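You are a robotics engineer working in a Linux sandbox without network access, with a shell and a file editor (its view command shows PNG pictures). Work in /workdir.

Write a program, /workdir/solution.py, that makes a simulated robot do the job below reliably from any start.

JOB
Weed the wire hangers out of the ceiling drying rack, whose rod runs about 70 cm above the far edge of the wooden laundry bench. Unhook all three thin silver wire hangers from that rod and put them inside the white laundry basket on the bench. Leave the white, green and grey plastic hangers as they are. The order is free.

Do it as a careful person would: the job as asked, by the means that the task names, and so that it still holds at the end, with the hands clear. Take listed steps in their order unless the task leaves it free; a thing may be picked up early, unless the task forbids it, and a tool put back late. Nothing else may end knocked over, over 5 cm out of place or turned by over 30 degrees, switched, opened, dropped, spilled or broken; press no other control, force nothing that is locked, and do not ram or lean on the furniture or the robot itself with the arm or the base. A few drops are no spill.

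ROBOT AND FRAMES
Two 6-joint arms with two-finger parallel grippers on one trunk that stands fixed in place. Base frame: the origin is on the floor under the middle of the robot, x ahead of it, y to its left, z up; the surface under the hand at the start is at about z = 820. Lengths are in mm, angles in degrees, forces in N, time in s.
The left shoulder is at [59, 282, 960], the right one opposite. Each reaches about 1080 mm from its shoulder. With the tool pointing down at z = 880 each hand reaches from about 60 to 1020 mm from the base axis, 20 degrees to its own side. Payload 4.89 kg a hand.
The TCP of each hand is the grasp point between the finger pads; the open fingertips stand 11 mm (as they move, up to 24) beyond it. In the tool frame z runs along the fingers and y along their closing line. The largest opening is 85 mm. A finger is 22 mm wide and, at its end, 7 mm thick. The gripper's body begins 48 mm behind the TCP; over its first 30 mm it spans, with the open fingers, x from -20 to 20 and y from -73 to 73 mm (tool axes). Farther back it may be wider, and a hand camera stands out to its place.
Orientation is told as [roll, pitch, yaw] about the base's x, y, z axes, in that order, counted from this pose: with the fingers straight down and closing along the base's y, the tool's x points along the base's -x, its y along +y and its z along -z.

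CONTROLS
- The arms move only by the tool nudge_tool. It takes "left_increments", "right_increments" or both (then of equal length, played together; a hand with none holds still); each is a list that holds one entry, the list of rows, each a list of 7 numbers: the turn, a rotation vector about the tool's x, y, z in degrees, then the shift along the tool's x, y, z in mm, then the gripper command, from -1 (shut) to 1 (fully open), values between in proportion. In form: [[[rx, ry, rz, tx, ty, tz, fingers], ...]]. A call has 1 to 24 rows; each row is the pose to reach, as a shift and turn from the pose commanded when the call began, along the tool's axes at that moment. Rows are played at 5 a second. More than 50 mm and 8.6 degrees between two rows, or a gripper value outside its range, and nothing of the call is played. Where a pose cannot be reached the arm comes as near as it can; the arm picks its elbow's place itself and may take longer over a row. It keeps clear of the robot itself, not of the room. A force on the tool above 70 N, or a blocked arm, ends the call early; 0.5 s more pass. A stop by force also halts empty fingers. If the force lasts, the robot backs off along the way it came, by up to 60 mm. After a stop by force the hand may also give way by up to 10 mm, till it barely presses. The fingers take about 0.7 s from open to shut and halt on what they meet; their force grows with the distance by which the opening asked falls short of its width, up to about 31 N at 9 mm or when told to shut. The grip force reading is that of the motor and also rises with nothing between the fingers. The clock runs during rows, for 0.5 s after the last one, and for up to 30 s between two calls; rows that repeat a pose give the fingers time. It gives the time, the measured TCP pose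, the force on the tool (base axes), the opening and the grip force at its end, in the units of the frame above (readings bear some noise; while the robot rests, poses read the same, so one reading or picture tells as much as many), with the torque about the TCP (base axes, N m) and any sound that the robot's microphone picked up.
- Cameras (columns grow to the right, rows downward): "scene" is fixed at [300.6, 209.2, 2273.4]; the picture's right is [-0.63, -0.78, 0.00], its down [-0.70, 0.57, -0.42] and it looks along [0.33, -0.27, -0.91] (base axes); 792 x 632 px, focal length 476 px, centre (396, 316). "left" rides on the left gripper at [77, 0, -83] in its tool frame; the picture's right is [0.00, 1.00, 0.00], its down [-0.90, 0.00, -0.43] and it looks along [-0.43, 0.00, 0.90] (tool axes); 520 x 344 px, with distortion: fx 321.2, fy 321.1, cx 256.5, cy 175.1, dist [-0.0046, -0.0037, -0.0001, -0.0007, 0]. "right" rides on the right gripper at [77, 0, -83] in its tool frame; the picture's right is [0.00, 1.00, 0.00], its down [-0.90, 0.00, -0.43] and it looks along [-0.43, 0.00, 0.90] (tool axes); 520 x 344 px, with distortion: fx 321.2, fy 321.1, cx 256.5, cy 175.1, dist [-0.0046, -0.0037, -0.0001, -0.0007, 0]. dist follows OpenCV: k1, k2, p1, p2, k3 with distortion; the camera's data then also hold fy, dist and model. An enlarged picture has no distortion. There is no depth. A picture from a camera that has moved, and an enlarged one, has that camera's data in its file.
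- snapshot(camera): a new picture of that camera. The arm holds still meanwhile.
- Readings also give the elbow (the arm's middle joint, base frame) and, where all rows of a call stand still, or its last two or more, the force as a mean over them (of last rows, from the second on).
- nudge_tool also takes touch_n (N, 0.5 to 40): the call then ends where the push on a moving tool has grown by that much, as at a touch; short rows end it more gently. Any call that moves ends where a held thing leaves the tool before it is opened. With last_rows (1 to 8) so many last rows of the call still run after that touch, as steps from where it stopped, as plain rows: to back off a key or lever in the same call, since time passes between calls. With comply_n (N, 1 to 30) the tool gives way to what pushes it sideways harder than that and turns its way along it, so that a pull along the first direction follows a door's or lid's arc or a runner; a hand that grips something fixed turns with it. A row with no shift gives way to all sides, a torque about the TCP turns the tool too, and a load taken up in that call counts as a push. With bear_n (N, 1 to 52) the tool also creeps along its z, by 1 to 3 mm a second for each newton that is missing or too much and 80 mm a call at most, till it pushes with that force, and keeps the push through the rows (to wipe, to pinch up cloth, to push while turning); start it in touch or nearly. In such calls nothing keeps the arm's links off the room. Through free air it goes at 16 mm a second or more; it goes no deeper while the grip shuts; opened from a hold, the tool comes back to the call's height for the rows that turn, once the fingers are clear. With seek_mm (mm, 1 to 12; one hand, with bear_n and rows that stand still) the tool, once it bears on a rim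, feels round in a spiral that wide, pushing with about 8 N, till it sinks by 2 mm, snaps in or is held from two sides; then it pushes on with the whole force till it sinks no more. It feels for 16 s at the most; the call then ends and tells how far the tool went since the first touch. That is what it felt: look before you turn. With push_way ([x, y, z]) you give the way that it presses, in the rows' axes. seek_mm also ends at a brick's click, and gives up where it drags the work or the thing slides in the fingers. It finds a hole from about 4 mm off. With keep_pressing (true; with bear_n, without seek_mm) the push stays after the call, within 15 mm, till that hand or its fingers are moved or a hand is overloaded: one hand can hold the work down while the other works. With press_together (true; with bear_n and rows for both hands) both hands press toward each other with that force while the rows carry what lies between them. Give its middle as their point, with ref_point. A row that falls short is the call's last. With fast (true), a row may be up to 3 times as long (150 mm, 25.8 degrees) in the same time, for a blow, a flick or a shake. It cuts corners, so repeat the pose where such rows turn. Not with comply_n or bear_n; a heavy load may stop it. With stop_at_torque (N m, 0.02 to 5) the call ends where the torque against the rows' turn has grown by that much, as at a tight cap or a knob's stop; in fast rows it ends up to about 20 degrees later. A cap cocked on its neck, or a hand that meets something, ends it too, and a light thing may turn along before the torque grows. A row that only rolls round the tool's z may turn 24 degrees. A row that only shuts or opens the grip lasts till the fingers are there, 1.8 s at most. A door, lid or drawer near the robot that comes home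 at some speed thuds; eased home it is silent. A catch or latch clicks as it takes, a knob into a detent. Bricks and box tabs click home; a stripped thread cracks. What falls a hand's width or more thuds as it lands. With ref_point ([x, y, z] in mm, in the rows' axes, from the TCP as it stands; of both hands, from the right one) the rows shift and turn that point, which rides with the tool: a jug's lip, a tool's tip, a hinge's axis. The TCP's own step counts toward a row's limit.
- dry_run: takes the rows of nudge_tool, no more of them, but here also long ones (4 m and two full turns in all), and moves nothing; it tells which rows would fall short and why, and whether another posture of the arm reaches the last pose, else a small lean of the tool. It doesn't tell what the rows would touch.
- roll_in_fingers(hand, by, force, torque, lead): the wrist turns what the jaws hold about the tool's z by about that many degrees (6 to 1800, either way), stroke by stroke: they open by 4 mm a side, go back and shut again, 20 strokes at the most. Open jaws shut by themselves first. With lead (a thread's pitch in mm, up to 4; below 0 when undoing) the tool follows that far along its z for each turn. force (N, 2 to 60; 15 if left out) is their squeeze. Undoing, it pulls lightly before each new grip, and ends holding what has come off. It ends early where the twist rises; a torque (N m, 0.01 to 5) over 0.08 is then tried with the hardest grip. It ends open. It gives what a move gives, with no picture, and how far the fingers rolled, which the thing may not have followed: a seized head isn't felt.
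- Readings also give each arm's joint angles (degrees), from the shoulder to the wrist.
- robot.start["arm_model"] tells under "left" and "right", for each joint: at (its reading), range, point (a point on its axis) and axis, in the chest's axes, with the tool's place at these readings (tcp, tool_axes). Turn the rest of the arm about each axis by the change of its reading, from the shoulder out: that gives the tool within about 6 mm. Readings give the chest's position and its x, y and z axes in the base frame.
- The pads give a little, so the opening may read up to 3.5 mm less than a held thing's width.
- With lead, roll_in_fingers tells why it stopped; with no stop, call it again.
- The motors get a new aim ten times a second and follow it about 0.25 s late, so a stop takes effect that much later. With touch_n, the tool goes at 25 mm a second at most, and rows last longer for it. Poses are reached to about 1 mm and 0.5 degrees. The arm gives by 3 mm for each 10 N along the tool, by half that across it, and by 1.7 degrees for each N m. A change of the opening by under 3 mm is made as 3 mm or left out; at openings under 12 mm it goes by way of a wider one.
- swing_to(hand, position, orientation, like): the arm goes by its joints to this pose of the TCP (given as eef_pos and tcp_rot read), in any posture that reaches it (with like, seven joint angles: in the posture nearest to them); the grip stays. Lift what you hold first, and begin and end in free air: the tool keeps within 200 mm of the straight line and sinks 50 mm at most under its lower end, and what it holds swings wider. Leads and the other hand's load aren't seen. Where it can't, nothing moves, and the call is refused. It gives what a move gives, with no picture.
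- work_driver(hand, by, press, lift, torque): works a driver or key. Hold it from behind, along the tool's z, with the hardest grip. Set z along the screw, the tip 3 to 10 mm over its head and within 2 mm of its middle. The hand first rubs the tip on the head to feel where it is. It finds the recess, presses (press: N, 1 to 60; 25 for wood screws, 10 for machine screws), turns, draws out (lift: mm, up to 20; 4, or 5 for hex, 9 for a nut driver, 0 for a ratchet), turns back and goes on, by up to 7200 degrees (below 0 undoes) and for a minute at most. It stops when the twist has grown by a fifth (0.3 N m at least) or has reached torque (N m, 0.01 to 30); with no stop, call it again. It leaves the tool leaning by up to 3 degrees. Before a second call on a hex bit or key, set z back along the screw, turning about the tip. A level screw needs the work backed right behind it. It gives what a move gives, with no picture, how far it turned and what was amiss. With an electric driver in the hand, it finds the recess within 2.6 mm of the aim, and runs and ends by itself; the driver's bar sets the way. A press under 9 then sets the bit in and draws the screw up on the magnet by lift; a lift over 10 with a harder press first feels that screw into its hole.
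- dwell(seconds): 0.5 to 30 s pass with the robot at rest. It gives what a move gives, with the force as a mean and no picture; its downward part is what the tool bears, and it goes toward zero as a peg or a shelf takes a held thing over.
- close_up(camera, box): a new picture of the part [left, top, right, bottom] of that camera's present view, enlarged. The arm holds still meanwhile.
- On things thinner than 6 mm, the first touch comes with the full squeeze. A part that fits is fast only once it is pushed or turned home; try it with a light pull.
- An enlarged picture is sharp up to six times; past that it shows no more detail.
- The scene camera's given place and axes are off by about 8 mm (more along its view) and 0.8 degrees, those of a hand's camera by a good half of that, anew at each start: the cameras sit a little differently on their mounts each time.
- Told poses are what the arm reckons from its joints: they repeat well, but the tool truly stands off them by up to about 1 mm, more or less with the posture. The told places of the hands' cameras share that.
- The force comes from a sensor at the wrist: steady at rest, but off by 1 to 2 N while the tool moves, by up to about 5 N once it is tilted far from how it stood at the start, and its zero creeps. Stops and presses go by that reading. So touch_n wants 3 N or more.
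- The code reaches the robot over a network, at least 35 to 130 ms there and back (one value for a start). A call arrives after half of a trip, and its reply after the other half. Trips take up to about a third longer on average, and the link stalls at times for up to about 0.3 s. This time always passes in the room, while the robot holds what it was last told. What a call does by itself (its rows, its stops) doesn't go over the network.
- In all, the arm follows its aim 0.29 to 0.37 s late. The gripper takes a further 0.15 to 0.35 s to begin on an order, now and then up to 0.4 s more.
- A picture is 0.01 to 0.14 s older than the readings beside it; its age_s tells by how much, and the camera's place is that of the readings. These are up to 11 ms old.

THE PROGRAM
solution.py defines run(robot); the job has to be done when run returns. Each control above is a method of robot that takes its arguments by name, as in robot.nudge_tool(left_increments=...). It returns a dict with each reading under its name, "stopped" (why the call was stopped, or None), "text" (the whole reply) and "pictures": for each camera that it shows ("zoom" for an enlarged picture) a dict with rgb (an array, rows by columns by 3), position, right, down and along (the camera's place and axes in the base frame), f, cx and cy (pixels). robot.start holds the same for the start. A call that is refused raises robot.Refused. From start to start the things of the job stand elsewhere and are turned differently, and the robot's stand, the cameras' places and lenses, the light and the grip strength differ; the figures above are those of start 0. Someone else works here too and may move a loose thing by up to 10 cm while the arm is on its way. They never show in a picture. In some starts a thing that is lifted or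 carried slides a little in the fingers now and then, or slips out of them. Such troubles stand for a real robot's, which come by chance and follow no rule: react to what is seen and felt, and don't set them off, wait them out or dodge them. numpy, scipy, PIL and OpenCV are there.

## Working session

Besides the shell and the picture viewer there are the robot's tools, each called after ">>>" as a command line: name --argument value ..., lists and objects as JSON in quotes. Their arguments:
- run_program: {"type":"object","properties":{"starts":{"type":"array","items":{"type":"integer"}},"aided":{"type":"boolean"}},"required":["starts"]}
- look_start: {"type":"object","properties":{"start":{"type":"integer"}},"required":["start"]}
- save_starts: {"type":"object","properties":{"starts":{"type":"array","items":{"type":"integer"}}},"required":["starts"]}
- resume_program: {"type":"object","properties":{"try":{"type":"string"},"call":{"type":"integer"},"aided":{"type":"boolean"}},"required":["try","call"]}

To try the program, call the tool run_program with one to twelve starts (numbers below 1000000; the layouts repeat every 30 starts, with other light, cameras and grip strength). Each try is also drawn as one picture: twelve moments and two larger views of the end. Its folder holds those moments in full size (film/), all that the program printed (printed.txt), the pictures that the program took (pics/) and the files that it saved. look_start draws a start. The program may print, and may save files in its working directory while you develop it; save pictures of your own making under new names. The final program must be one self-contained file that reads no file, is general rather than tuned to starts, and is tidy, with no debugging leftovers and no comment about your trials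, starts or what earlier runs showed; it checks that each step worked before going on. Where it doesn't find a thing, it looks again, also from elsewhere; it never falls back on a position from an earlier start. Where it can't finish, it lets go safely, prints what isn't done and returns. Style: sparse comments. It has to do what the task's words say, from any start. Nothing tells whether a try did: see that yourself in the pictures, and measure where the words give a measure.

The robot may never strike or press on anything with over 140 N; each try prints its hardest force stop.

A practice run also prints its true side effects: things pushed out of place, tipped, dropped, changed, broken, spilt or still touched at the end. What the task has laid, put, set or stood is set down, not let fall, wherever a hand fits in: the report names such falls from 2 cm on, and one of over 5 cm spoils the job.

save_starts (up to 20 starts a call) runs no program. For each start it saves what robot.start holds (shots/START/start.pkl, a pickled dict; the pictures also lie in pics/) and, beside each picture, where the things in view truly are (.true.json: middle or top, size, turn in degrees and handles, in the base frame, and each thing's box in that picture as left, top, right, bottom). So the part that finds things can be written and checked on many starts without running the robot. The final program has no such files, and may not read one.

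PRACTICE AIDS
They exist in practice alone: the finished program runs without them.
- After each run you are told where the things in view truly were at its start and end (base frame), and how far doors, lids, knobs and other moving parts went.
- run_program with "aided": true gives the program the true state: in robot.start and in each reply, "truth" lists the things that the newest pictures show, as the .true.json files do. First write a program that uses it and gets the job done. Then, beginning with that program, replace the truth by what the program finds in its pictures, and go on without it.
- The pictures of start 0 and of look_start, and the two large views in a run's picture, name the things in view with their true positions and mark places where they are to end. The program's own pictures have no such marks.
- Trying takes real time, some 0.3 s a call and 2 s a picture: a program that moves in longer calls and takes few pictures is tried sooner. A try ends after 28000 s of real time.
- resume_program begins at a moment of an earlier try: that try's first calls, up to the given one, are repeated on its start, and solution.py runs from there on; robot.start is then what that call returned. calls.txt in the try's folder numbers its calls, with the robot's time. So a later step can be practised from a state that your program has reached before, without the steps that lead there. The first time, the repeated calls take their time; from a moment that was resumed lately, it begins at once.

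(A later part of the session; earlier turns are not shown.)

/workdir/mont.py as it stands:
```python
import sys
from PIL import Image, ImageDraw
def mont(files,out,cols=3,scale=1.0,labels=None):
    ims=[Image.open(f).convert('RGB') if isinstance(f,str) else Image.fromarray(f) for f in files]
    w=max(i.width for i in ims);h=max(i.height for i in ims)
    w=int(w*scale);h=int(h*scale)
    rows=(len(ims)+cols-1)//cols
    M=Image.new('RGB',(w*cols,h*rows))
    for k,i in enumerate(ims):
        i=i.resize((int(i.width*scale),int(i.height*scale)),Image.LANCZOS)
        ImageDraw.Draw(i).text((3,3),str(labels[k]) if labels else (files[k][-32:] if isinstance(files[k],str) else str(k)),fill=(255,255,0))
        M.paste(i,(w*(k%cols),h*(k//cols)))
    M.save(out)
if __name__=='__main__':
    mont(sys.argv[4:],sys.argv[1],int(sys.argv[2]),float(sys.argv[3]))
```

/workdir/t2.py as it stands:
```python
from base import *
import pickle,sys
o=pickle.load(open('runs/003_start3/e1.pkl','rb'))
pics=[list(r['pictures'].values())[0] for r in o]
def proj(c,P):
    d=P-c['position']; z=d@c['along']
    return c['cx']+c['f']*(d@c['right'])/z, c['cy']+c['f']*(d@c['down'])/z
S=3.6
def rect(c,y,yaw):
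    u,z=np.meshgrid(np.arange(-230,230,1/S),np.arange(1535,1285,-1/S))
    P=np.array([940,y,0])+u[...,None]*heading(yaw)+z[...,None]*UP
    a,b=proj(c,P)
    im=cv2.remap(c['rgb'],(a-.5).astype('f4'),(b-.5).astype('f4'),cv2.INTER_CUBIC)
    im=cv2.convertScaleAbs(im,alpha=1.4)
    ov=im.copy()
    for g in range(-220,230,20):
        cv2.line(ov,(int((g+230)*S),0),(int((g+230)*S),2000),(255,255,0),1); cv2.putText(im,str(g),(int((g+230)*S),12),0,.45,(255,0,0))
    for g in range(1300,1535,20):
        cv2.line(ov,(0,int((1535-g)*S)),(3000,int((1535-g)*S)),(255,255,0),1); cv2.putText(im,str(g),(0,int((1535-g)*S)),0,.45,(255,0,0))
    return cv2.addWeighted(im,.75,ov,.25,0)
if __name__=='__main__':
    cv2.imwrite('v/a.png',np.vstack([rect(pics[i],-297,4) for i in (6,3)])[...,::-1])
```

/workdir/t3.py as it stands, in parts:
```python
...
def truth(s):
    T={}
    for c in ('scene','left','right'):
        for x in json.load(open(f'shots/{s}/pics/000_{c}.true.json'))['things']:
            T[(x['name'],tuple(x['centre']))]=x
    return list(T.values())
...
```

View /workdir/v/a.png

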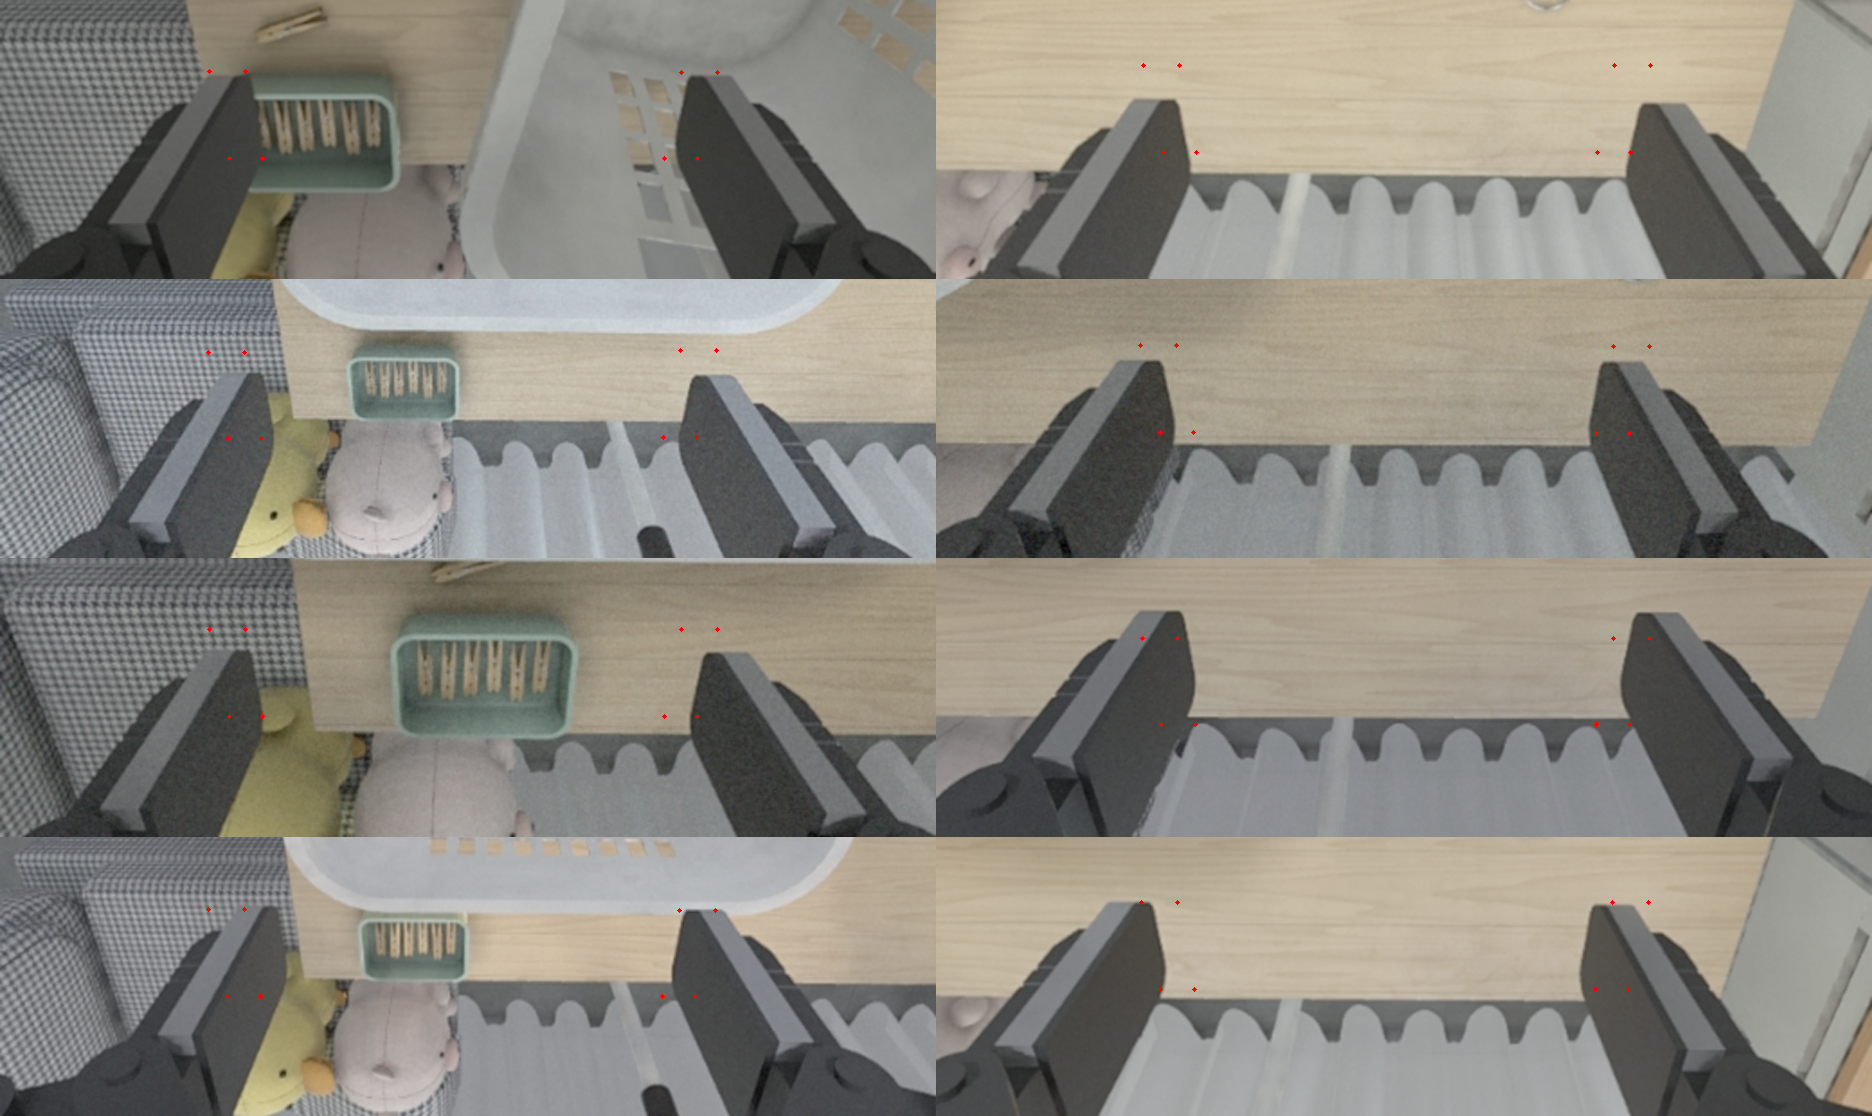

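```bash
cd /workdir; cat > p1.py <<'E'
import itertools

import cv2
import numpy as np
from scipy.spatial.transform import Rotation as Rot

X, Y, Z = np.eye(3)
DOWN = np.diag([-1.0, 1.0, -1.0])
BENCH_Z = 820.0
FLOOR_Z, RIM_Z = BENCH_Z + 7, BENCH_Z + 270


class Trouble(Exception):
    pass


# ---------------------------------------------------------------- geometry

def unit(v):
    v = np.asarray(v, float)
    return v / np.maximum(np.linalg.norm(v, axis=-1, keepdims=True), 1e-9)


def pose(p=(0, 0, 0), R=None):
    T = np.eye(4)
    T[:3, 3] = p
    if R is not None:
        T[:3, :3] = R
    return T


def shift(x=0.0, y=0.0, z=0.0):
    return pose((x, y, z))


def turn(axis, deg):
    return pose(R=Rot.from_rotvec(axis * deg, degrees=True).as_matrix())


def inv(T):
    return np.linalg.inv(T)


def apply(T, points):
    return np.asarray(points) @ np.swapaxes(T[..., :3, :3], -1, -2) + T[..., None, :3, 3]


def difference(A, B):
    D = inv(A) @ B
    return np.r_[Rot.from_matrix(D[:3, :3]).as_rotvec(degrees=True), D[:3, 3]]


def offset(d):
    return pose(d[3:], Rot.from_rotvec(d[:3], degrees=True).as_matrix())


def apart(A, B):
    d = difference(A, B)
    return np.linalg.norm(d[3:]), np.linalg.norm(d[:3])


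def line(start, goals, mm, deg):
    poses = []
    for goal in goals:
        length, angle = apart(start, goal)
        n = int(max(1, np.ceil(length / mm), np.ceil(angle / deg)))
        poses += [start @ offset(difference(start, goal) * k / n) for k in range(1, n + 1)]
        start = goal
    return poses


def level(az, el=0.0):
    """Fingers toward that bearing and elevation, closing sideways, camera underneath."""
    return turn(Z, az) @ turn(Y, -90 - el) @ pose(R=DOWN)


def basket_gap(basket, balls):
    p = apply(inv(basket), balls[:, :3])
    height = np.clip(p[:, 2], FLOOR_Z, RIM_Z - 9)
    t = (height - FLOOR_Z) / (RIM_Z - FLOOR_Z)
    lip = 9.0 * (t > 0.85)
    q = np.abs(p[:, :2]) - np.column_stack([156 + 28 * t, 61 + 28 * t])
    side = np.linalg.norm(np.maximum(q, 0), axis=1) + np.minimum(q.max(1), 0) - 88 - lip
    return (np.hypot(side, p[:, 2] - height) - lip - balls[:, 3]).min()


def ball_gap(a, b):
    return (np.linalg.norm(a[:, None, :3] - b[:, :3], axis=2) - a[:, None, 3] - b[:, 3]).min()


# ---------------------------------------------------------------- arms

class Kinematics:
    def __init__(self, start, side):
        m = {k: np.array(v, float) for k, v in start["arm_model"][side].items()}
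        chest = pose(start["chest position"], np.transpose(start["chest axes"]))
        self.at = m["at"]
        self.limits = m["range"].T + np.outer([3, -3], m["range"][:, 1] > 0)
        self.point = apply(chest, m["point"])
        self.axis = unit(m["axis"] @ chest[:3, :3].T)
        self.tool = chest @ pose(m["tcp"], Rot.from_matrix(m["tool_axes"].T).as_matrix())
        self.inward = -1.0 if side == "left" else 1.0

    def forward(self, q):
        turns = Rot.from_rotvec(self.axis * np.radians(q - self.at)[:, None]).as_matrix()
        R, t = np.eye(3), np.zeros(3)
        points, axes = [], []
        for p, a, T in zip(self.point, self.axis, turns):
            points.append(R @ p + t)
            axes.append(R @ a)
            t = t + R @ (p - T @ p)
            R = R @ T
        return pose(t, R) @ self.tool, np.array(points), np.array(axes)

    def inverse(self, goal, q):
        q = np.array(q, float)
        for _ in range(40):
            T, points, axes = self.forward(q)
            err = np.r_[goal[:3, 3] - T[:3, 3], 200 * Rot.from_matrix(goal[:3, :3] @ T[:3, :3].T).as_rotvec()]
            if np.linalg.norm(err) < 0.5:
                return q
            J = np.vstack([np.cross(axes, T[:3, 3] - points).T, 200 * axes.T])
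            dq = np.degrees(np.linalg.solve(J.T @ J + 25 * np.eye(7), J.T @ err))
            q = np.clip(q + dq * min(1, 20 / np.abs(dq).max()), *self.limits)
        return None

    def posture(self, goal):
        """Joint angles for a pose, with the elbow up and the wrist not flipped."""
        wrist = apply(goal, [(0, 0, -242)])[0] - self.point[0]
        bearing = np.arctan2(self.inward * wrist[1], wrist[0]) - np.arcsin(min(1, 134 / np.hypot(*wrist[:2])))
        q = np.array([np.degrees(bearing), 0, 0, 90, 90, 90, 0.0])
        _, _, axes = self.forward(q)
        across = axes[1]
        q[4] += np.degrees(np.arctan2(goal[:3, 2] @ np.cross(across, Z), -goal[2, 2]))
        q[5] = np.degrees(np.arccos(np.clip(self.inward * goal[:3, 2] @ across, -1, 1)))
        T, _, axes = self.forward(q)
        q[6] = difference(T, goal)[2] * np.sign(axes[6] @ T[:3, 2])
        return self.inverse(goal, np.clip(q, *self.limits))

    def balls(self, q):
        """Spheres (x, y, z, radius) that cover the links and the hand."""
        T, p, a = self.forward(q)
        across = self.inward * a[1]
        h = apply(T, [(0, 0, -262), (0, 0, -85), (0, -45, -60), (0, 45, -60), (40, 0, -110), (77, 0, -95),
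                      (0, 0, -30), (0, 0, 0)])
        links = [(p[1], p[3] + 131 * across, 54, 18), (p[3] + 145 * across, p[3], 60, 4), (p[3], p[4], 42, 18),
                 (p[4] - 22 * across, p[5], 43, 7), (p[5] + 0.2 * (p[5] - p[6]), p[6], 43, 6), (h[0], h[1], 42, 8),
                 (h[2], h[3], 28, 3), (h[4], h[5], 30, 2), (h[6], h[7], 22, 2)]
        return np.vstack([np.column_stack([np.linspace(s, e, n), np.full(n, r)]) for s, e, r, n in links])
E
cat > t5.py <<'E'
from p1 import *
import pickle,time
from t3 import truth
np.set_printoptions(precision=0,suppress=True,linewidth=170)
def end_grip(pitch): return shift(-203,0,11)@level(0,-pitch)@shift(z=-5)
def bar_grip(u,tilt,roll,flip):
    return shift(u)@turn(X,roll)@turn(Z,tilt)@turn(X,90)@turn(Z,180*flip)@shift(z=-14)
def laid(B,s): return B@turn(Z,180*s)@shift(0,80,FLOOR_Z+10)@turn(X,90)
if __name__=='__main__':
 for s in (0,1,2,4,5,7,10,11,12,15,18,19,24):
    d=pickle.load(open(f'shots/{s}/start.pkl','rb'));t=truth(s)
    b=[x for x in t if 'laundry' in x['name']][0];B=shift(*b['centre'][:2])@turn(Z,b['yaw'])
    K={k:Kinematics(d,k) for k in('left','right')}
    print('start',s,b['centre'],b['yaw'])
    for h in [x for x in t if x['name']=='wire hanger']:
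        H=shift(*h['centre'][:2],1326)@turn(Z,(h['yaw']+90)%180-90)
        o=[]
        for pitch in (0,10,20,30):
            q=K['right'].posture(H@shift(50,0,45)@end_grip(pitch))
            o.append(None if q is None else round(basket_gap(B,K['right'].balls(q))))
        print('   ',h['centre'],o,q)
    for k in K:
        res=[]
        for sg,tilt,roll,flip in itertools.product((0,1),(-20,0,20),(-15,0,15),(0,1)):
            q=K[k].posture(laid(B,sg)@bar_grip(0,tilt,roll,flip))
            if q is not None: res.append((round(basket_gap(B,K[k].balls(q))),sg,tilt,roll,flip,q))
        res.sort(key=lambda r:-r[0])
        print('   ',k,res[:1],[r[:5] for r in res if r[2]==0==r[3]])
E
time python3 t5.py
```

```text
start 0 [530.0, -51.0, 955.0] -12.0
    [940.0, -297.0, 1409.0] [137, 143, 145, 145] [ -4.   9.   0.  75. 144.  83.  -4.]
    [940.0, -210.0, 1409.0] [131, 144, 149, 147] [ 18.  22.   0.  58. 134. 120.  20.]
    [940.0, -141.0, 1409.0] [116, 131, 138, 134] [ 24.  28.   0.  49. 129. 125.  24.]
    left [(5, 1, 0, 0, 0, array([ 40.,  38.,   0.,  83., 121.,  90.,  28.]))] [(5, 1, 0, 0, 0), (5, 1, 0, 0, 1), (-38, 0, 0, 0, 0), (-38, 0, 0, 0, 1)]
    right [(5, 0, 0, 0, 0, array([  31.,   32.,    0.,   93.,  125.,   90., -137.]))] [(5, 0, 0, 0, 0), (5, 0, 0, 0, 1), (-37, 1, 0, 0, 0), (-37, 1, 0, 0, 1)]
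start 1 [357.0, -420.0, 955.0] 89.0
    [940.0, -397.0, 1409.0] [-12, -5, -1, -1] [-15.   7.   0.  77. 143.  73. -10.]
    [940.0, -310.0, 1409.0] [28, 36, 38, 36] [  9.  15.   0.  67. 140. 112.  14.]
    [940.0, -241.0, 1409.0] [32, 41, 44, 42] [ 16.  20.   0.  61. 136. 118.  18.]
    left [(-11, 0, 0, 0, 0, array([ 67.,  61.,   0.,  40., 101.,  90., -24.]))] [(-11, 0, 0, 0, 0), (-11, 0, 0, 0, 1)]
    right [(11, 1, 20, 15, 0, array([ -9.,   3.,   0., 149., 169., 108., -98.]))] [(4, 1, 0, 0, 0), (4, 1, 0, 0, 1), (-39, 0, 0, 0, 0), (-39, 0, 0, 0, 1)]
start 2 [357.0, -157.0, 955.0] 90.0
    [940.0, -297.0, 1409.0] [10, 18, 21, 20] [ -4.   9.   0.  75. 144.  83.  -4.]
    [940.0, -211.0, 1409.0] [30, 39, 42, 39] [ 18.  22.   0.  58. 135. 120.  20.]
    [940.0, -141.0, 1409.0] [26, 37, 41, 37] [ 24.  28.   0.  49. 129. 125.  24.]
    left [(27, 0, 0, 15, 0, array([ 52.,  30.,   0.,  96., 116.,  78., -39.]))] [(5, 1, 0, 0, 0), (5, 1, 0, 0, 1), (-1, 0, 0, 0, 0), (-1, 0, 0, 0, 1)]
    right [(27, 0, 0, 15, 0, array([ 23.,  -2.,   0., 137., 121.,  84., 112.]))] [(5, 1, 0, 0, 0), (5, 1, 0, 0, 1), (-32, 0, 0, 0, 0), (-32, 0, 0, 0, 1)]
start 4 [358.0, -160.0, 955.0] -90.0
    [940.0, -197.0, 1409.0] [28, 36, 39, 37] [  7.  13.   0.  71. 143.  93.   1.]
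    [940.0, -110.0, 1409.0] [24, 35, 39, 34] [ 27.  31.   0.  43. 126. 127.  26.]
    [940.0, -41.0, 1409.0] [8, 22, 26, 16] [ 32.  41.   0.  27. 117. 131.  30.]
    left [(27, 0, 0, 15, 0, array([ 50.,  34.,   0.,  94., 138., 101., 139.]))] [(5, 0, 0, 0, 0), (5, 0, 0, 0, 1), (-1, 1, 0, 0, 0), (-1, 1, 0, 0, 1)]
    right [(27, 0, 0, 15, 0, array([ 21.,   8.,   0., 137., 159.,  95., -70.]))] [(5, 0, 0, 0, 0), (5, 0, 0, 0, 1), (-32, 1, 0, 0, 0), (-32, 1, 0, 0, 1)]
start 5 [356.0, -250.0, 955.0] -90.0
    [940.0, -297.0, 1409.0] [9, 17, 20, 19] [ -4.   9.   0.  75. 144.  83.  -4.]
    [940.0, -211.0, 1409.0] [29, 38, 41, 38] [ 18.  22.   0.  58. 135. 120.  20.]
    [940.0, -141.0, 1409.0] [25, 36, 40, 36] [ 24.  28.   0.  49. 129. 125.  24.]
    left [(27, 1, 0, 15, 0, array([ 57.,  40.,   0.,  79., 110.,  78., -34.]))] [(5, 1, 0, 0, 0), (5, 1, 0, 0, 1), (3, 0, 0, 0, 1), (2, 0, 0, 0, 0)]
    right [(26, 1, 0, 15, 0, array([  7., -11.,   0., 144., 118.,  88.,  97.]))] [(5, 0, 0, 0, 0), (5, 0, 0, 0, 1), (-39, 1, 0, 0, 0), (-39, 1, 0, 0, 1)]
start 7 [352.0, -135.0, 955.0] 83.0
    [940.0, -397.0, 1409.0] [-40, -33, -29, -29] [-15.   7.   0.  77. 143.  73. -10.]
    [940.0, -310.0, 1409.0] [2, 10, 12, 10] [  9.  15.   0.  67. 140. 112.  14.]
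    [940.0, -241.0, 1409.0] [9, 16, 19, 16] [ 16.  20.   0.  61. 136. 118.  18.]
    left [(27, 1, 0, 15, 0, array([ 49.,  32.,   0.,  99., 142., 100., 131.]))] [(5, 1, 0, 0, 0), (5, 1, 0, 0, 1), (-11, 0, 0, 0, 0), (-11, 0, 0, 0, 1)]
    right [(27, 0, 0, 15, 0, array([ 26.,   0.,   0., 135., 123.,  82., 122.]))] [(5, 1, 0, 0, 0), (5, 1, 0, 0, 1), (-22, 0, 0, 0, 0), (-22, 0, 0, 0, 1)]
start 10 [344.0, -250.0, 955.0] -90.0
    [940.0, -297.0, 1409.0] [-2, 5, 8, 7] [ -4.   9.   0.  75. 144.  83.  -4.]
    [940.0, -210.0, 1409.0] [18, 27, 31, 28] [ 18.  22.   0.  58. 134. 120.  20.]
    [940.0, -141.0, 1409.0] [15, 26, 29, 25] [ 24.  28.   0.  49. 129. 125.  24.]
    left [(27, 1, 0, 15, 0, array([ 57.,  39.,   0.,  80., 111.,  77., -34.]))] [(5, 1, 0, 0, 0), (5, 1, 0, 0, 1), (1, 0, 0, 0, 0), (1, 0, 0, 0, 1)]
    right [(26, 0, 0, 15, 0, array([  7.,   0.,   0., 146., 161.,  92., -83.]))] [(5, 0, 0, 0, 0), (5, 0, 0, 0, 1), (-39, 1, 0, 0, 0), (-39, 1, 0, 0, 1)]
start 11 [407.0, -162.0, 955.0] 74.0
    [940.0, -397.0, 1409.0] [-10, -3, 1, 2] [-15.   7.   0.  77. 143.  73. -10.]
    [940.0, -311.0, 1409.0] [32, 39, 42, 39] [  9.  15.   0.  67. 140. 112.  14.]
    [940.0, -241.0, 1409.0] [37, 46, 49, 46] [ 16.  20.   0.  61. 136. 118.  18.]
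    left [(27, 0, 0, 15, 0, array([ 48.,  32.,   0.,  91., 110.,  82., -58.]))] [(5, 1, 0, 0, 0), (5, 1, 0, 0, 1), (-25, 0, 0, 0, 0), (-25, 0, 0, 0, 1)]
    right [(27, 0, 0, 15, 0, array([ 20.,   4.,   0., 131., 123.,  81., 125.]))] [(5, 1, 0, 0, 0), (5, 1, 0, 0, 1), (-19, 0, 0, 0, 0), (-19, 0, 0, 0, 1)]
start 12 [374.0, 107.0, 955.0] -91.0
    [940.0, -197.0, 1409.0] [125, 131, 134, 132] [  7.  13.   0.  71. 143.  93.   1.]
    [940.0, -110.0, 1409.0] [86, 102, 109, 104] [ 27.  31.   0.  44. 126. 127.  26.]
    [940.0, -41.0, 1409.0] [54, 74, 81, 69] [ 32.  41.   0.  27. 117. 131.  30.]
    left [(27, 0, 0, 15, 0, array([ 27.,  14.,   0., 129., 157.,  96., 115.]))] [(5, 0, 0, 0, 0), (5, 0, 0, 0, 1), (-29, 1, 0, 0, 0), (-29, 1, 0, 0, 1)]
    right [(27, 0, 0, 15, 0, array([ 46.,  30.,   0., 101., 142., 101., -44.]))] [(5, 0, 0, 0, 0), (5, 0, 0, 0, 1), (-5, 1, 0, 0, 0), (-5, 1, 0, 0, 1)]
start 15 [336.0, -110.0, 955.0] 92.0
    [940.0, -297.0, 1409.0] [-4, 3, 6, 5] [ -4.   9.   0.  76. 144.  83.  -4.]
    [940.0, -210.0, 1409.0] [15, 25, 28, 25] [ 18.  22.   0.  58. 135. 120.  20.]
    [940.0, -141.0, 1409.0] [13, 23, 26, 23] [ 24.  28.   0.  49. 129. 125.  24.]
    left [(27, 0, 0, 15, 0, array([ 51.,  24.,   0., 105., 120.,  78., -38.]))] [(5, 1, 0, 0, 0), (5, 1, 0, 0, 1), (1, 0, 0, 0, 0), (0, 0, 0, 0, 1)]
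    right [(27, 0, 0, 15, 0, array([ 30.,   1.,   0., 134., 122.,  83., 118.]))] [(5, 1, 0, 0, 0), (5, 1, 0, 0, 1), (-27, 0, 0, 0, 0), (-27, 0, 0, 0, 1)]
start 18 [352.0, -234.0, 955.0] 88.0
    [940.0, -197.0, 1409.0] [21, 28, 31, 29] [  7.  13.   0.  71. 143.  93.   1.]
    [940.0, -110.0, 1409.0] [18, 29, 33, 28] [ 27.  31.   0.  44. 126. 127.  26.]
    [940.0, -41.0, 1409.0] [3, 17, 21, 11] [ 32.  41.   0.  27. 117. 131.  30.]
    left [(27, 0, 0, 15, 0, array([ 56.,  38.,   0.,  82., 111.,  78., -37.]))] [(5, 1, 0, 0, 0), (5, 1, 0, 0, 1), (1, 0, 0, 0, 0), (1, 0, 0, 0, 1)]
    right [(27, 1, 0, 15, 0, array([  9.,   2.,   0., 144., 161.,  93., -79.]))] [(5, 1, 0, 0, 0), (5, 1, 0, 0, 1), (-37, 0, 0, 0, 0), (-37, 0, 0, 0, 1)]
start 19 [342.0, -250.0, 955.0] -90.0
    [940.0, -297.0, 1409.0] [-4, 2, 6, 5] [ -4.   9.   0.  75. 144.  83.  -4.]
    [940.0, -210.0, 1409.0] [16, 25, 29, 26] [ 18.  22.   0.  58. 134. 120.  20.]
    [940.0, -141.0, 1409.0] [14, 24, 27, 23] [ 24.  28.   0.  49. 129. 125.  24.]
    left [(27, 1, 0, 15, 0, array([ 57.,  39.,   0.,  80., 111.,  77., -33.]))] [(5, 1, 0, 0, 0), (5, 1, 0, 0, 1), (0, 0, 0, 0, 0), (0, 0, 0, 0, 1)]
    right [(26, 0, 0, 15, 1, array([  7.,  -0.,   0., 146., 161.,  92.,  96.]))] [(5, 0, 0, 0, 0), (5, 0, 0, 0, 1), (-39, 1, 0, 0, 0), (-39, 1, 0, 0, 1)]
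start 24 [337.0, -250.0, 955.0] -90.0
    [940.0, -297.0, 1409.0] [-9, -2, 1, 0] [ -4.   9.   0.  75. 144.  83.  -4.]
    [940.0, -210.0, 1409.0] [12, 21, 24, 21] [ 18.  22.   0.  58. 134. 120.  20.]
    [940.0, -141.0, 1409.0] [10, 19, 23, 19] [ 24.  28.   0.  49. 129. 125.  24.]
    left [(27, 1, 0, 15, 0, array([ 58.,  39.,   0.,  81., 111.,  77., -33.]))] [(5, 1, 0, 0, 0), (5, 1, 0, 0, 1), (-1, 0, 0, 0, 0), (-1, 0, 0, 0, 1)]
    right [(26, 0, 0, 15, 0, array([  7.,  -1.,   0., 147., 161.,  92., -83.]))] [(5, 0, 0, 0, 0), (5, 0, 0, 0, 1), (-39, 1, 0, 0, 0), (-39, 1, 0, 0, 1)]
real	0m3.332s
user	0m3.351s
sys	0m0.143s
```

```bash
cd /workdir; python3 - <<'E'
s=open('p1.py').read()
s=s.replace("links = [(p[1], p[3] + 131 * across, 54, 18), (p[3]","links = [(p[0], p[1] + 20 * across, 60, 4), (p[1], p[3] + 131 * across, 52, 18),\n                 (p[3]")
open('p1.py','w').write(s)
E
cat > t6.py <<'E'
from t5 import *
for s in (1,4,7,11,15,18,24):
    d=pickle.load(open(f'shots/{s}/start.pkl','rb'));t=truth(s)
    b=[x for x in t if 'laundry' in x['name']][0];B=shift(*b['centre'][:2])@turn(Z,b['yaw'])
    K={k:Kinematics(d,k) for k in('left','right')}
    print('start',s,b['centre'],b['yaw'],basket_gap(B,K['right'].balls(K['right'].at)))
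    for h in [x for x in t if x['name']=='wire hanger']:
      for sw in (0,20):
        o=[]
        for az in (4,-6,-17,-25):
            H=shift(*h['centre'][:2],1503)@turn(Z,az)@turn(Y,sw)@shift(z=-177)
            q=K['right'].posture(H@shift(50,0,45)@end_grip(20-sw))
            o.append(None if q is None else round(basket_gap(B,K['right'].balls(q))))
        print('   ',h['centre'],sw,o,q)
E
python3 t6.py
```

```text
start 1 [357.0, -420.0, 955.0] 89.0 58.21969333816001
    [940.0, -397.0, 1409.0] 0 [1, 17, 28, 29] [  6.  16.   0.  74. 156. 118.  11.]
    [940.0, -397.0, 1409.0] 20 [7, 25, 39, 41] [  7.  13.   0.  68. 148. 120.  12.]
    [940.0, -310.0, 1409.0] 0 [22, 35, 40, 38] [ 14.  20.   0.  67. 152. 126.  16.]
    [940.0, -310.0, 1409.0] 20 [29, 45, 52, 49] [ 16.  18.   0.  61. 144. 128.  17.]
    [940.0, -241.0, 1409.0] 0 [36, 45, 46, 40] [ 21.  25.   0.  60. 148. 132.  19.]
    [940.0, -241.0, 1409.0] 20 [45, 56, 57, 49] [ 23.  24.   0.  53. 139. 134.  21.]
start 4 [358.0, -160.0, 955.0] -90.0 61.35466446921622
    [940.0, -197.0, 1409.0] 0 [41, 48, 45, 37] [ 24.  29.   0.  54. 144. 135.  22.]
    [940.0, -197.0, 1409.0] 20 [51, 59, 56, 46] [ 26.  28.   0.  47. 134. 137.  23.]
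    [940.0, -110.0, 1409.0] 0 [49, 50, 41, 25] [ 31.  38.   0.  39. 134. 141.  27.]
    [940.0, -110.0, 1409.0] 20 [60, 62, 50, 26] [ 33.  39.   0.  27. 122. 143.  29.]
    [940.0, -41.0, 1409.0] 0 [50, 46, 28, -8] [ 35.  50.   0.  17. 121. 145.  31.]
    [940.0, -41.0, 1409.0] 20 [61, 57, 32, None] None
start 7 [352.0, -135.0, 955.0] 83.0 35.34564253273709
    [940.0, -397.0, 1409.0] 0 [-27, -11, 2, 4] [  6.  16.   0.  73. 156. 118.  11.]
    [940.0, -397.0, 1409.0] 20 [-21, -2, 12, 14] [  7.  13.   0.  68. 148. 120.  12.]
    [940.0, -310.0, 1409.0] 0 [-5, 8, 14, 13] [ 14.  20.   0.  67. 152. 126.  16.]
    [940.0, -310.0, 1409.0] 20 [2, 18, 25, 23] [ 16.  18.   0.  61. 143. 128.  17.]
    [940.0, -241.0, 1409.0] 0 [9, 19, 21, 16] [ 21.  25.   0.  60. 148. 132.  19.]
    [940.0, -241.0, 1409.0] 20 [17, 30, 31, 26] [ 23.  24.   0.  53. 138. 134.  21.]
start 11 [407.0, -162.0, 955.0] 74.0 54.577594165449995
    [940.0, -397.0, 1409.0] 0 [3, 20, 31, 33] [  6.  16.   0.  74. 156. 118.  11.]
    [940.0, -397.0, 1409.0] 20 [9, 28, 42, 44] [  7.  13.   0.  68. 148. 120.  12.]
    [940.0, -311.0, 1409.0] 0 [25, 38, 44, 43] [ 14.  20.   0.  67. 152. 126.  16.]
    [940.0, -311.0, 1409.0] 20 [32, 48, 55, 53] [ 16.  18.   0.  61. 144. 128.  17.]
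    [940.0, -241.0, 1409.0] 0 [39, 48, 51, 46] [ 21.  25.   0.  60. 148. 132.  19.]
    [940.0, -241.0, 1409.0] 20 [48, 59, 61, 55] [ 23.  24.   0.  53. 138. 134.  21.]
start 15 [336.0, -110.0, 955.0] 92.0 68.58884143760548
    [940.0, -297.0, 1409.0] 0 [8, 21, 25, 22] [ 15.  21.   0.  66. 152. 128.  16.]
    [940.0, -297.0, 1409.0] 20 [15, 30, 36, 33] [ 18.  19.   0.  60. 143. 129.  17.]
    [940.0, -210.0, 1409.0] 0 [24, 31, 30, 22] [ 23.  28.   0.  56. 145. 134.  21.]
    [940.0, -210.0, 1409.0] 20 [33, 42, 41, 31] [ 25.  27.   0.  49. 136. 136.  22.]
    [940.0, -141.0, 1409.0] 0 [31, 35, 28, 16] [ 29.  34.   0.  45. 138. 139.  25.]
    [940.0, -141.0, 1409.0] 20 [42, 46, 38, 21] [ 31.  34.   0.  36. 127. 141.  27.]
start 18 [352.0, -234.0, 955.0] 88.0 53.72761719504703
    [940.0, -197.0, 1409.0] 0 [33, 40, 39, 31] [ 24.  29.   0.  54. 144. 135.  22.]
    [940.0, -197.0, 1409.0] 20 [44, 51, 49, 39] [ 26.  28.   0.  47. 134. 137.  23.]
    [940.0, -110.0, 1409.0] 0 [42, 43, 35, 19] [ 31.  38.   0.  39. 134. 141.  27.]
    [940.0, -110.0, 1409.0] 20 [52, 55, 44, 21] [ 33.  39.   0.  28. 122. 143.  29.]
    [940.0, -41.0, 1409.0] 0 [43, 40, 23, -11] [ 35.  50.   0.  17. 121. 145.  31.]
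    [940.0, -41.0, 1409.0] 20 [54, 51, 27, None] None
start 24 [337.0, -250.0, 955.0] -90.0 40.77395079004246
    [940.0, -297.0, 1409.0] 0 [3, 16, 20, 18] [ 15.  21.   0.  66. 152. 128.  16.]
    [940.0, -297.0, 1409.0] 20 [10, 25, 31, 28] [ 18.  19.   0.  60. 143. 129.  17.]
    [940.0, -210.0, 1409.0] 0 [19, 26, 26, 18] [ 23.  28.   0.  56. 145. 134.  21.]
    [940.0, -210.0, 1409.0] 20 [28, 37, 37, 27] [ 25.  27.   0.  49. 136. 136.  22.]
    [940.0, -141.0, 1409.0] 0 [26, 31, 25, 13] [ 29.  34.   0.  45. 138. 139.  25.]
    [940.0, -141.0, 1409.0] 20 [37, 42, 34, 18] [ 31.  34.   0.  36. 127. 141.  27.]
```

```bash
cd /workdir; cat > p2.py <<'E'


class Arm:
    def __init__(self, robot, side):
        self.robot, self.side = robot, side
        self.kin = Kinematics(robot.start, side)
        self.read(robot.start)
        self.command = self.width / 42.5 - 1 if self.width > 8 else -1.0

    def read(self, reply):
        s = self.side
        self.last = reply
        R = Rot.from_euler("xyz", reply[s + "_tcp_rot"], degrees=True).as_matrix()
        self.tool = pose(reply[s + "_eef_pos"], R @ DOWN)
        self.q = np.array(reply[s + "_joint angles"], float)
        self.width = reply[s + "_grip_width"]

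    def play(self, poses, **options):
        for k in range(0, len(poses), 24):
            rows = [difference(self.tool, T).tolist() + [min(1.0, self.command)] for T in poses[k:k + 24]]
            reply = self.robot.nudge_tool(**{self.side + "_increments": [rows]}, **options)
            self.read(reply)
            s = self.side
            print("  t", reply["time_s"], s, reply[s + "_eef_pos"], "F", reply[s + "_contact_force"], "M", reply[s + "_moment"], "w", self.width, reply[s+"_gripper_force"], reply["stopped"], [l for l in reply["text"].split("\n") if not l.startswith(("left_", "right_", "chest", "time_s")) and "joints allow" not in l])
            if reply["stopped"]:
                return reply["stopped"]

    def move(self, *goals, mm=40.0, deg=7.0, **options):
        return self.play(line(self.tool, goals, mm, deg), **options)

    def swing(self, goal, mm=40.0, deg=7.0):
        q = self.kin.posture(goal)
        n = int(np.abs(q - self.q).max() / 9) + 1
        via = [self.kin.forward(v)[0] for v in np.linspace(self.q, q, n + 1)[1:-1]]
        return self.move(*via, goal, mm=mm, deg=deg)

    def fingers(self, opening):
        self.command = opening / 42.5 - 1
        self.play([self.tool] * 2)
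E
cat > e2.py <<'E'

import pickle
def end_grip(pitch): return shift(-203,0,11)@level(0,-pitch)@shift(z=-5)
def bar_grip(u,tilt,roll,flip):
    return shift(u)@turn(X,roll)@turn(Z,tilt)@turn(X,90)@turn(Z,180*flip)@shift(z=-14)
def laid(B,s): return B@turn(Z,180*s)@shift(0,80,FLOOR_Z+10)@turn(X,90)
def zoom(robot,P,half):
    c=robot.start['pictures']['scene']
    d=np.array(P)-c['position']; z=d@c['along']
    u,v=c['cx']+c['f']*(d@c['right'])/z, c['cy']+c['f']*(d@c['down'])/z
    h=c['f']*half/z
    robot.close_up(camera='scene',box=[int(max(0,u-h*1.25)),int(max(0,v-h)),int(min(792,u+h*1.25)),int(min(632,v+h))])
def tr(r): print('   truth',[(x['centre'],x['yaw'],x['tilt'],x['foot_top_z']) for x in r['truth'] if x['name']=='wire hanger'])
def run(robot):
    np.set_printoptions(precision=1,suppress=True)
    R,L=Arm(robot,'right'),Arm(robot,'left')
    t=robot.start['truth']
    b=[x for x in t if 'laundry' in x['name']][0];B=shift(*b['centre'][:2])@turn(Z,b['yaw'])
    hs=sorted([x for x in t if x['name']=='wire hanger'],key=lambda x:x['centre'][1])
    Hh=shift(400,-50,1280)@turn(X,-30)@turn(Z,90)@turn(X,90)
    G=bar_grip(0,0,15,0)
    wait=shift(0,170,-30)@Hh@G@shift(z=-160)
    L.swing(wait)
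    for h in hs[:2]:
        az=(h['yaw']+90)%180-90; s=1 if abs(h['yaw'])<90 else -1
        H=shift(*h['centre'][:2],1326)@turn(Z,az)
        E=end_grip(20)
        R.command=30/42.5-1
        R.swing(H@shift(-130)@E)
        R.move(H@shift(-50)@E)
        robot.snapshot(camera='right')
        R.move(H@E,mm=15)
        robot.snapshot(camera='right')
        R.fingers(0)
        print('fk err',difference(R.tool,R.kin.forward(R.q)[0]), difference(R.tool,H@E))
        tr(robot.snapshot(camera='right'))
        hook=H[:3,3]+[0,0,160]
        for seg in ([(0,16),(4,23)],[(11,30)],[(24,42),(40,42),(47,27)]):
            R.move(*[H@shift(s*u,0,v)@E for u,v in seg],mm=7)
            zoom(robot,hook,70)
        tr(robot.snapshot(camera='right'))
        R.move(H@shift(s*47,0,-42)@E,mm=15)
        back=H@shift(-203-170,0,-10)@turn(Y,20)@shift(203)
        R.move(H@shift(-50,0,-45)@E,back@E,mm=25)
        R.swing(Hh@E,mm=25,deg=5)
        R.move(Hh@E)
        tr(robot.snapshot(camera='scene'))
        print('expected centre',apply(R.tool@inv(E),[(0,0,83)]))
        L.command=40/42.5-1
        L.swing(Hh@G@shift(z=-130))
        robot.snapshot(camera='left')
        L.move(Hh@G@shift(z=-40))
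        robot.snapshot(camera='left')
        L.move(Hh@G,mm=15)
        L.fingers(0)
        tr(robot.snapshot(camera='left'))
        R.fingers(30)
        R.move(Hh@E@shift(z=-60),shift(0,-60,0)@Hh@E@shift(z=-70))
        tr(robot.snapshot(camera='left'))
        P=laid(B,1)
        L.swing(shift(z=340)@P@G,mm=25,deg=5)
        tr(robot.snapshot(camera='left'))
        print('expected centre',apply(L.tool@inv(G),[(0,0,83)]))
        L.move(shift(z=30)@P@G,mm=25)
        tr(robot.snapshot(camera='left'))
        print('expected centre',apply(L.tool@inv(G),[(0,0,83)]))
        L.move(shift(z=-5)@P@G,mm=3,touch_n=4)
        tr(robot.snapshot(camera='scene'))
        L.fingers(25)
        tr(robot.snapshot(camera='left'))
        L.move(shift(z=340)@P@G)
        L.swing(wait)
E
cat p1.py p2.py e2.py > solution.py; python3 - <<'E'
from solution import *
np.set_printoptions(precision=1,suppress=True)
d=pickle.load(open('shots/3/start.pkl','rb'))
K={k:Kinematics(d,k) for k in('left','right')}
Hh=shift(400,-50,1280)@turn(X,-30)@turn(Z,90)@turn(X,90)
G=bar_grip(0,0,15,0)
print(Hh,Hh@G)
print(K['right'].posture(Hh@end_grip(20)),K['right'].posture(shift(0,-60,0)@Hh@end_grip(20)@shift(z=-70)))
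B=shift(380,-149)@turn(Z,-90)
for T in (shift(0,170,-30)@Hh@G@shift(z=-160),Hh@G@shift(z=-130),Hh@G,laid(B,1)@G,laid(B,0)@G):
    q=K['left'].posture(T);print(T[:3,3],q,basket_gap(B,K['left'].balls(q)))
E
```

```text
[[   0.    -0.     1.   400. ]
 [   0.9    0.5   -0.   -50. ]
 [  -0.5    0.9    0.  1280. ]
 [   0.     0.     0.     1. ]] [[   0.     1.    -0.3  403.6]
 [   0.9   -0.1   -0.5  -43.2]
 [  -0.5   -0.2   -0.8 1291.7]
 [   0.     0.     0.     1. ]]
[-18.8   1.3   0.   59.6   9.6  48.7 -51. ] [-31.4  12.3   0.   40.1  -4.3  58.9 -60.1]
[ 445.   204.  1395.6] [  -4.5    5.5    0.    45.2   31.2   62.5 -103.3] 167.527258253691
[ 437.3   19.5 1400.5] [ 18.   13.2   0.   38.9  45.5  57.4 -78. ] 185.68743972806703
[ 403.6  -43.2 1291.7] [ 25.9   5.6   0.   67.6  71.7  56.8 -68.6] 219.7924824587999
[ 303.6 -149.   850.5] [ 49.7  30.2   0.   95.1 115.4  78.6 -41.2] 26.59992920955719
[ 456.4 -149.   850.5] [ 47.9  34.5   0.   94.  138.6 101.1 136.9] 26.605549812312006
```

```bash
cd /workdir; sed -i 's/Hh=shift(400,-50,1280)@turn(X,-30)@turn(Z,90)@turn(X,90)/Hh=shift(450,30,1280)@turn(Z,70)@turn(Y,30)@turn(X,90)/; s/wait=shift(0,170,-30)/wait=shift(-80,140,-30)/' e2.py; cat p1.py p2.py e2.py > solution.py; python3 - <<'E'
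from solution import *
np.set_printoptions(precision=1,suppress=True)
d=pickle.load(open('shots/3/start.pkl','rb'))
K={k:Kinematics(d,k) for k in('left','right')}
Hh=shift(450,30,1280)@turn(Z,70)@turn(Y,30)@turn(X,90)
G=bar_grip(0,0,15,0)
B=shift(380,-149)@turn(Z,-90)
H=shift(940,-297,1326)@turn(Z,4)
for T in (H@shift(-203-170,0,-10)@turn(Y,20)@shift(203)@end_grip(20),Hh@end_grip(20),shift(0,-60,0)@Hh@end_grip(20)@shift(z=-70)):
    q=K['right'].posture(T);print(T[:3,3],q,basket_gap(B,K['right'].balls(q)))
for T in (shift(-80,140,-30)@Hh@G@shift(z=-160),Hh@G@shift(z=-130),Hh@G,laid(B,1)@G,laid(B,0)@G):
    q=K['left'].posture(T);print(T[:3,3],q,basket_gap(B,K['left'].balls(q)))
E
```

```text
[ 567.8 -323.  1329.6] [ -9.1 -20.4   0.  102.9 131.8  80.   -8.5] 71.85977235330824
[ 400.4 -143.4 1383.8] [-11.9 -15.4   0.   79.6  38.7  31.4 -18. ] 64.35189785958022
[ 403.4 -265.1 1416.7] [-31.3  -8.    0.   63.5   9.   43.1 -44.1] 14.699479830463986
[ 441.1  233.6 1395.6] [  -4.3   13.4    0.    33.    18.9   70.5 -123.2] 156.42350697800796Traceback (most recent call last):
  File "<stdin>", line 12, in <module>
  File "/workdir/solution.py", line 142, in balls
    T, p, a = self.forward(q)
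              ~~~~~~~~~~~~^^^
  File "/workdir/solution.py", line 105, in forward
    turns = Rot.from_rotvec(self.axis * np.radians(q - self.at)[:, None]).as_matrix()
                                                   ~~^~~~~~~~~
TypeError: unsupported operand type(s) for -: 'NoneType' and 'float'
```

>>> run_program --starts '[3]' --aided true

```text
start 3: the program crashed; ended at 34 s after 21 calls; force stops 0; side effects: basket was pushed out of place; basket is still touched; wire hanger is still touched; picture: runs/004_start3/film.png
truly, at the start (base frame, mm): wire hanger middle [940.0, -297.0, 1409.0], turned 4.0 degrees; laundry basket middle [380.0, -149.0, 955.0], turned -90.0 degrees; wire hanger middle [940.0, -210.0, 1409.0], turned 163.0 degrees; wire hanger middle [940.0, -141.0, 1409.0], turned -17.0 degrees; peg jaw middle [615.0, -391.0, 825.0], turned to -0.0 degrees (shut 0.0, open 16.0); clothes peg middle [609.0, -397.0, 825.0], turned -15.0 degrees; plastic hanger middle [940.0, 289.0, 1410.0], turned -175.0 degrees; clothes peg middle [692.0, -350.0, 825.0], turned -70.0 degrees
truly, at the end (base frame, mm): wire hanger middle [497.0, -63.0, 1203.0], turned 72.0 degrees; laundry basket middle [311.0, -131.0, 974.0], turned -76.0 degrees; wire hanger middle [940.0, -210.0, 1409.0], turned 163.0 degrees; wire hanger middle [940.0, -141.0, 1409.0], turned -17.0 degrees
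truly, parts that move: peg jaw turns from 0 (shut) to 16 (open) degrees: -0 at the start, -0 to -0 on the way, -0 at the end; right rack extension slides from -190 (shut) to 120 (open) mm: 0 at the start, 0 to 0 on the way, 0 at the end
  t 5.5 left [455.3, 241.1, 1372.7] F [1.4, -0.4, 1.4] M [0.1, 0.14, -0.12] w 85.2 0.0 None []
  t 7.1 left [440.9, 233.6, 1395.3] F [1.1, -0.3, 1.9] M [0.15, 0.08, -0.07] w 85.2 0.0 None []
  t 11.8 right [603.1, -320.8, 1339.1] F [0.3, -0.8, 1.6] M [0.07, 0.09, 0.16] w 29.6 0.0 None []
  t 13.2 right [682.8, -314.0, 1338.5] F [0.5, -0.9, 1.1] M [0.06, 0.04, 0.17] w 29.6 0.1 None []
  t 14.9 right [733.6, -311.9, 1338.7] F [0.7, -0.5, 2.2] M [0.03, 0.19, 0.13] w 29.6 0.0 None []
  t 16.8 right [733.5, -312.1, 1338.6] F [1.0, -0.6, 2.0] M [0.03, 0.18, 0.17] w 4.1 28.1 None []
fk err [-0.  -0.   0.   0.3  0.3  0.4] [-0.1  0.2 -0.2  0.1  0.7 -0.6]
   truth [([940.0, -297.0, 1409.0], 4.0, 0, [1299.0, 1519.0]), ([940.0, -210.0, 1409.0], 163.0, 0, [1299.0, 1519.0]), ([940.0, -141.0, 1409.0], -17.0, 0, [1299.0, 1519.0])]
  t 18.7 right [736.2, -310.9, 1361.1] F [0.8, -0.8, 0.1] M [0.04, 0.32, 0.14] w 4.1 28.5 None []
  t 19.9 right [743.9, -311.0, 1369.6] F [-1.1, -0.8, 0.6] M [0.04, 0.04, 0.16] w 4.1 28.2 None []
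  t 22.7 right [779.6, -308.0, 1365.1] F [0.3, -1.0, 1.0] M [0.05, 0.42, 0.19] w 4.1 28.7 None []
   truth [([992.0, -294.0, 1418.0], 4.0, 5, [1289.0, 1546.0]), ([940.0, -210.0, 1409.0], 163.0, 0, [1299.0, 1519.0]), ([940.0, -141.0, 1409.0], -17.0, 0, [1299.0, 1519.0])]
  t 24.7 right [779.6, -308.2, 1296.5] F [0.6, -0.9, 1.2] M [0.05, 0.45, 0.19] w 4.1 28.2 None []
  t 27.4 right [567.6, -323.9, 1329.7] F [0.7, -0.5, 0.3] M [0.06, 0.32, 0.11] w 4.1 28.0 None []
  t 32.6 right [400.9, -144.4, 1384.5] F [0.7, 1.1, -3.8] M [-0.79, -0.04, -0.17] w 9.5 31.9 None []
  t 33.5 right [400.4, -143.3, 1383.7] F [1.6, 0.9, -3.4] M [-0.86, 0.05, -0.06] w 9.5 31.9 None []
   truth [([497.0, -63.0, 1203.0], 72.0, 102, [1010.0, 1397.0]), ([940.0, -210.0, 1409.0], 163.0, 0, [1299.0, 1519.0]), ([940.0, -141.0, 1409.0], -17.0, 0, [1299.0, 1519.0])]
expected centre [[ 527.3    2.1 1279.7]]
Traceback (most recent call last):
  File "solution.py", line 239, in run
    L.swing(Hh@G@shift(z=-130))
    ~~~~~~~^^^^^^^^^^^^^^^^^^^^
  File "solution.py", line 183, in swing
    n = int(np.abs(q - self.q).max() / 9) + 1
                   ~~^~~~~~~~
TypeError: unsupported operand type(s) for -: 'NoneType' and 'float'
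```

```bash
cd /workdir; ls runs/004_start3/pics/*.png | tail -n +4; python3 mont.py v/a.png 3 0.8 $(ls runs/004_start3/pics/*.png | tail -n +4)
```

```text
runs/004_start3/pics/007_right.png
runs/004_start3/pics/009_right.png
runs/004_start3/pics/011_right.png
runs/004_start3/pics/014_zoom.png
runs/004_start3/pics/016_zoom.png
runs/004_start3/pics/019_zoom.png
runs/004_start3/pics/020_right.png
runs/004_start3/pics/026_scene.png
```

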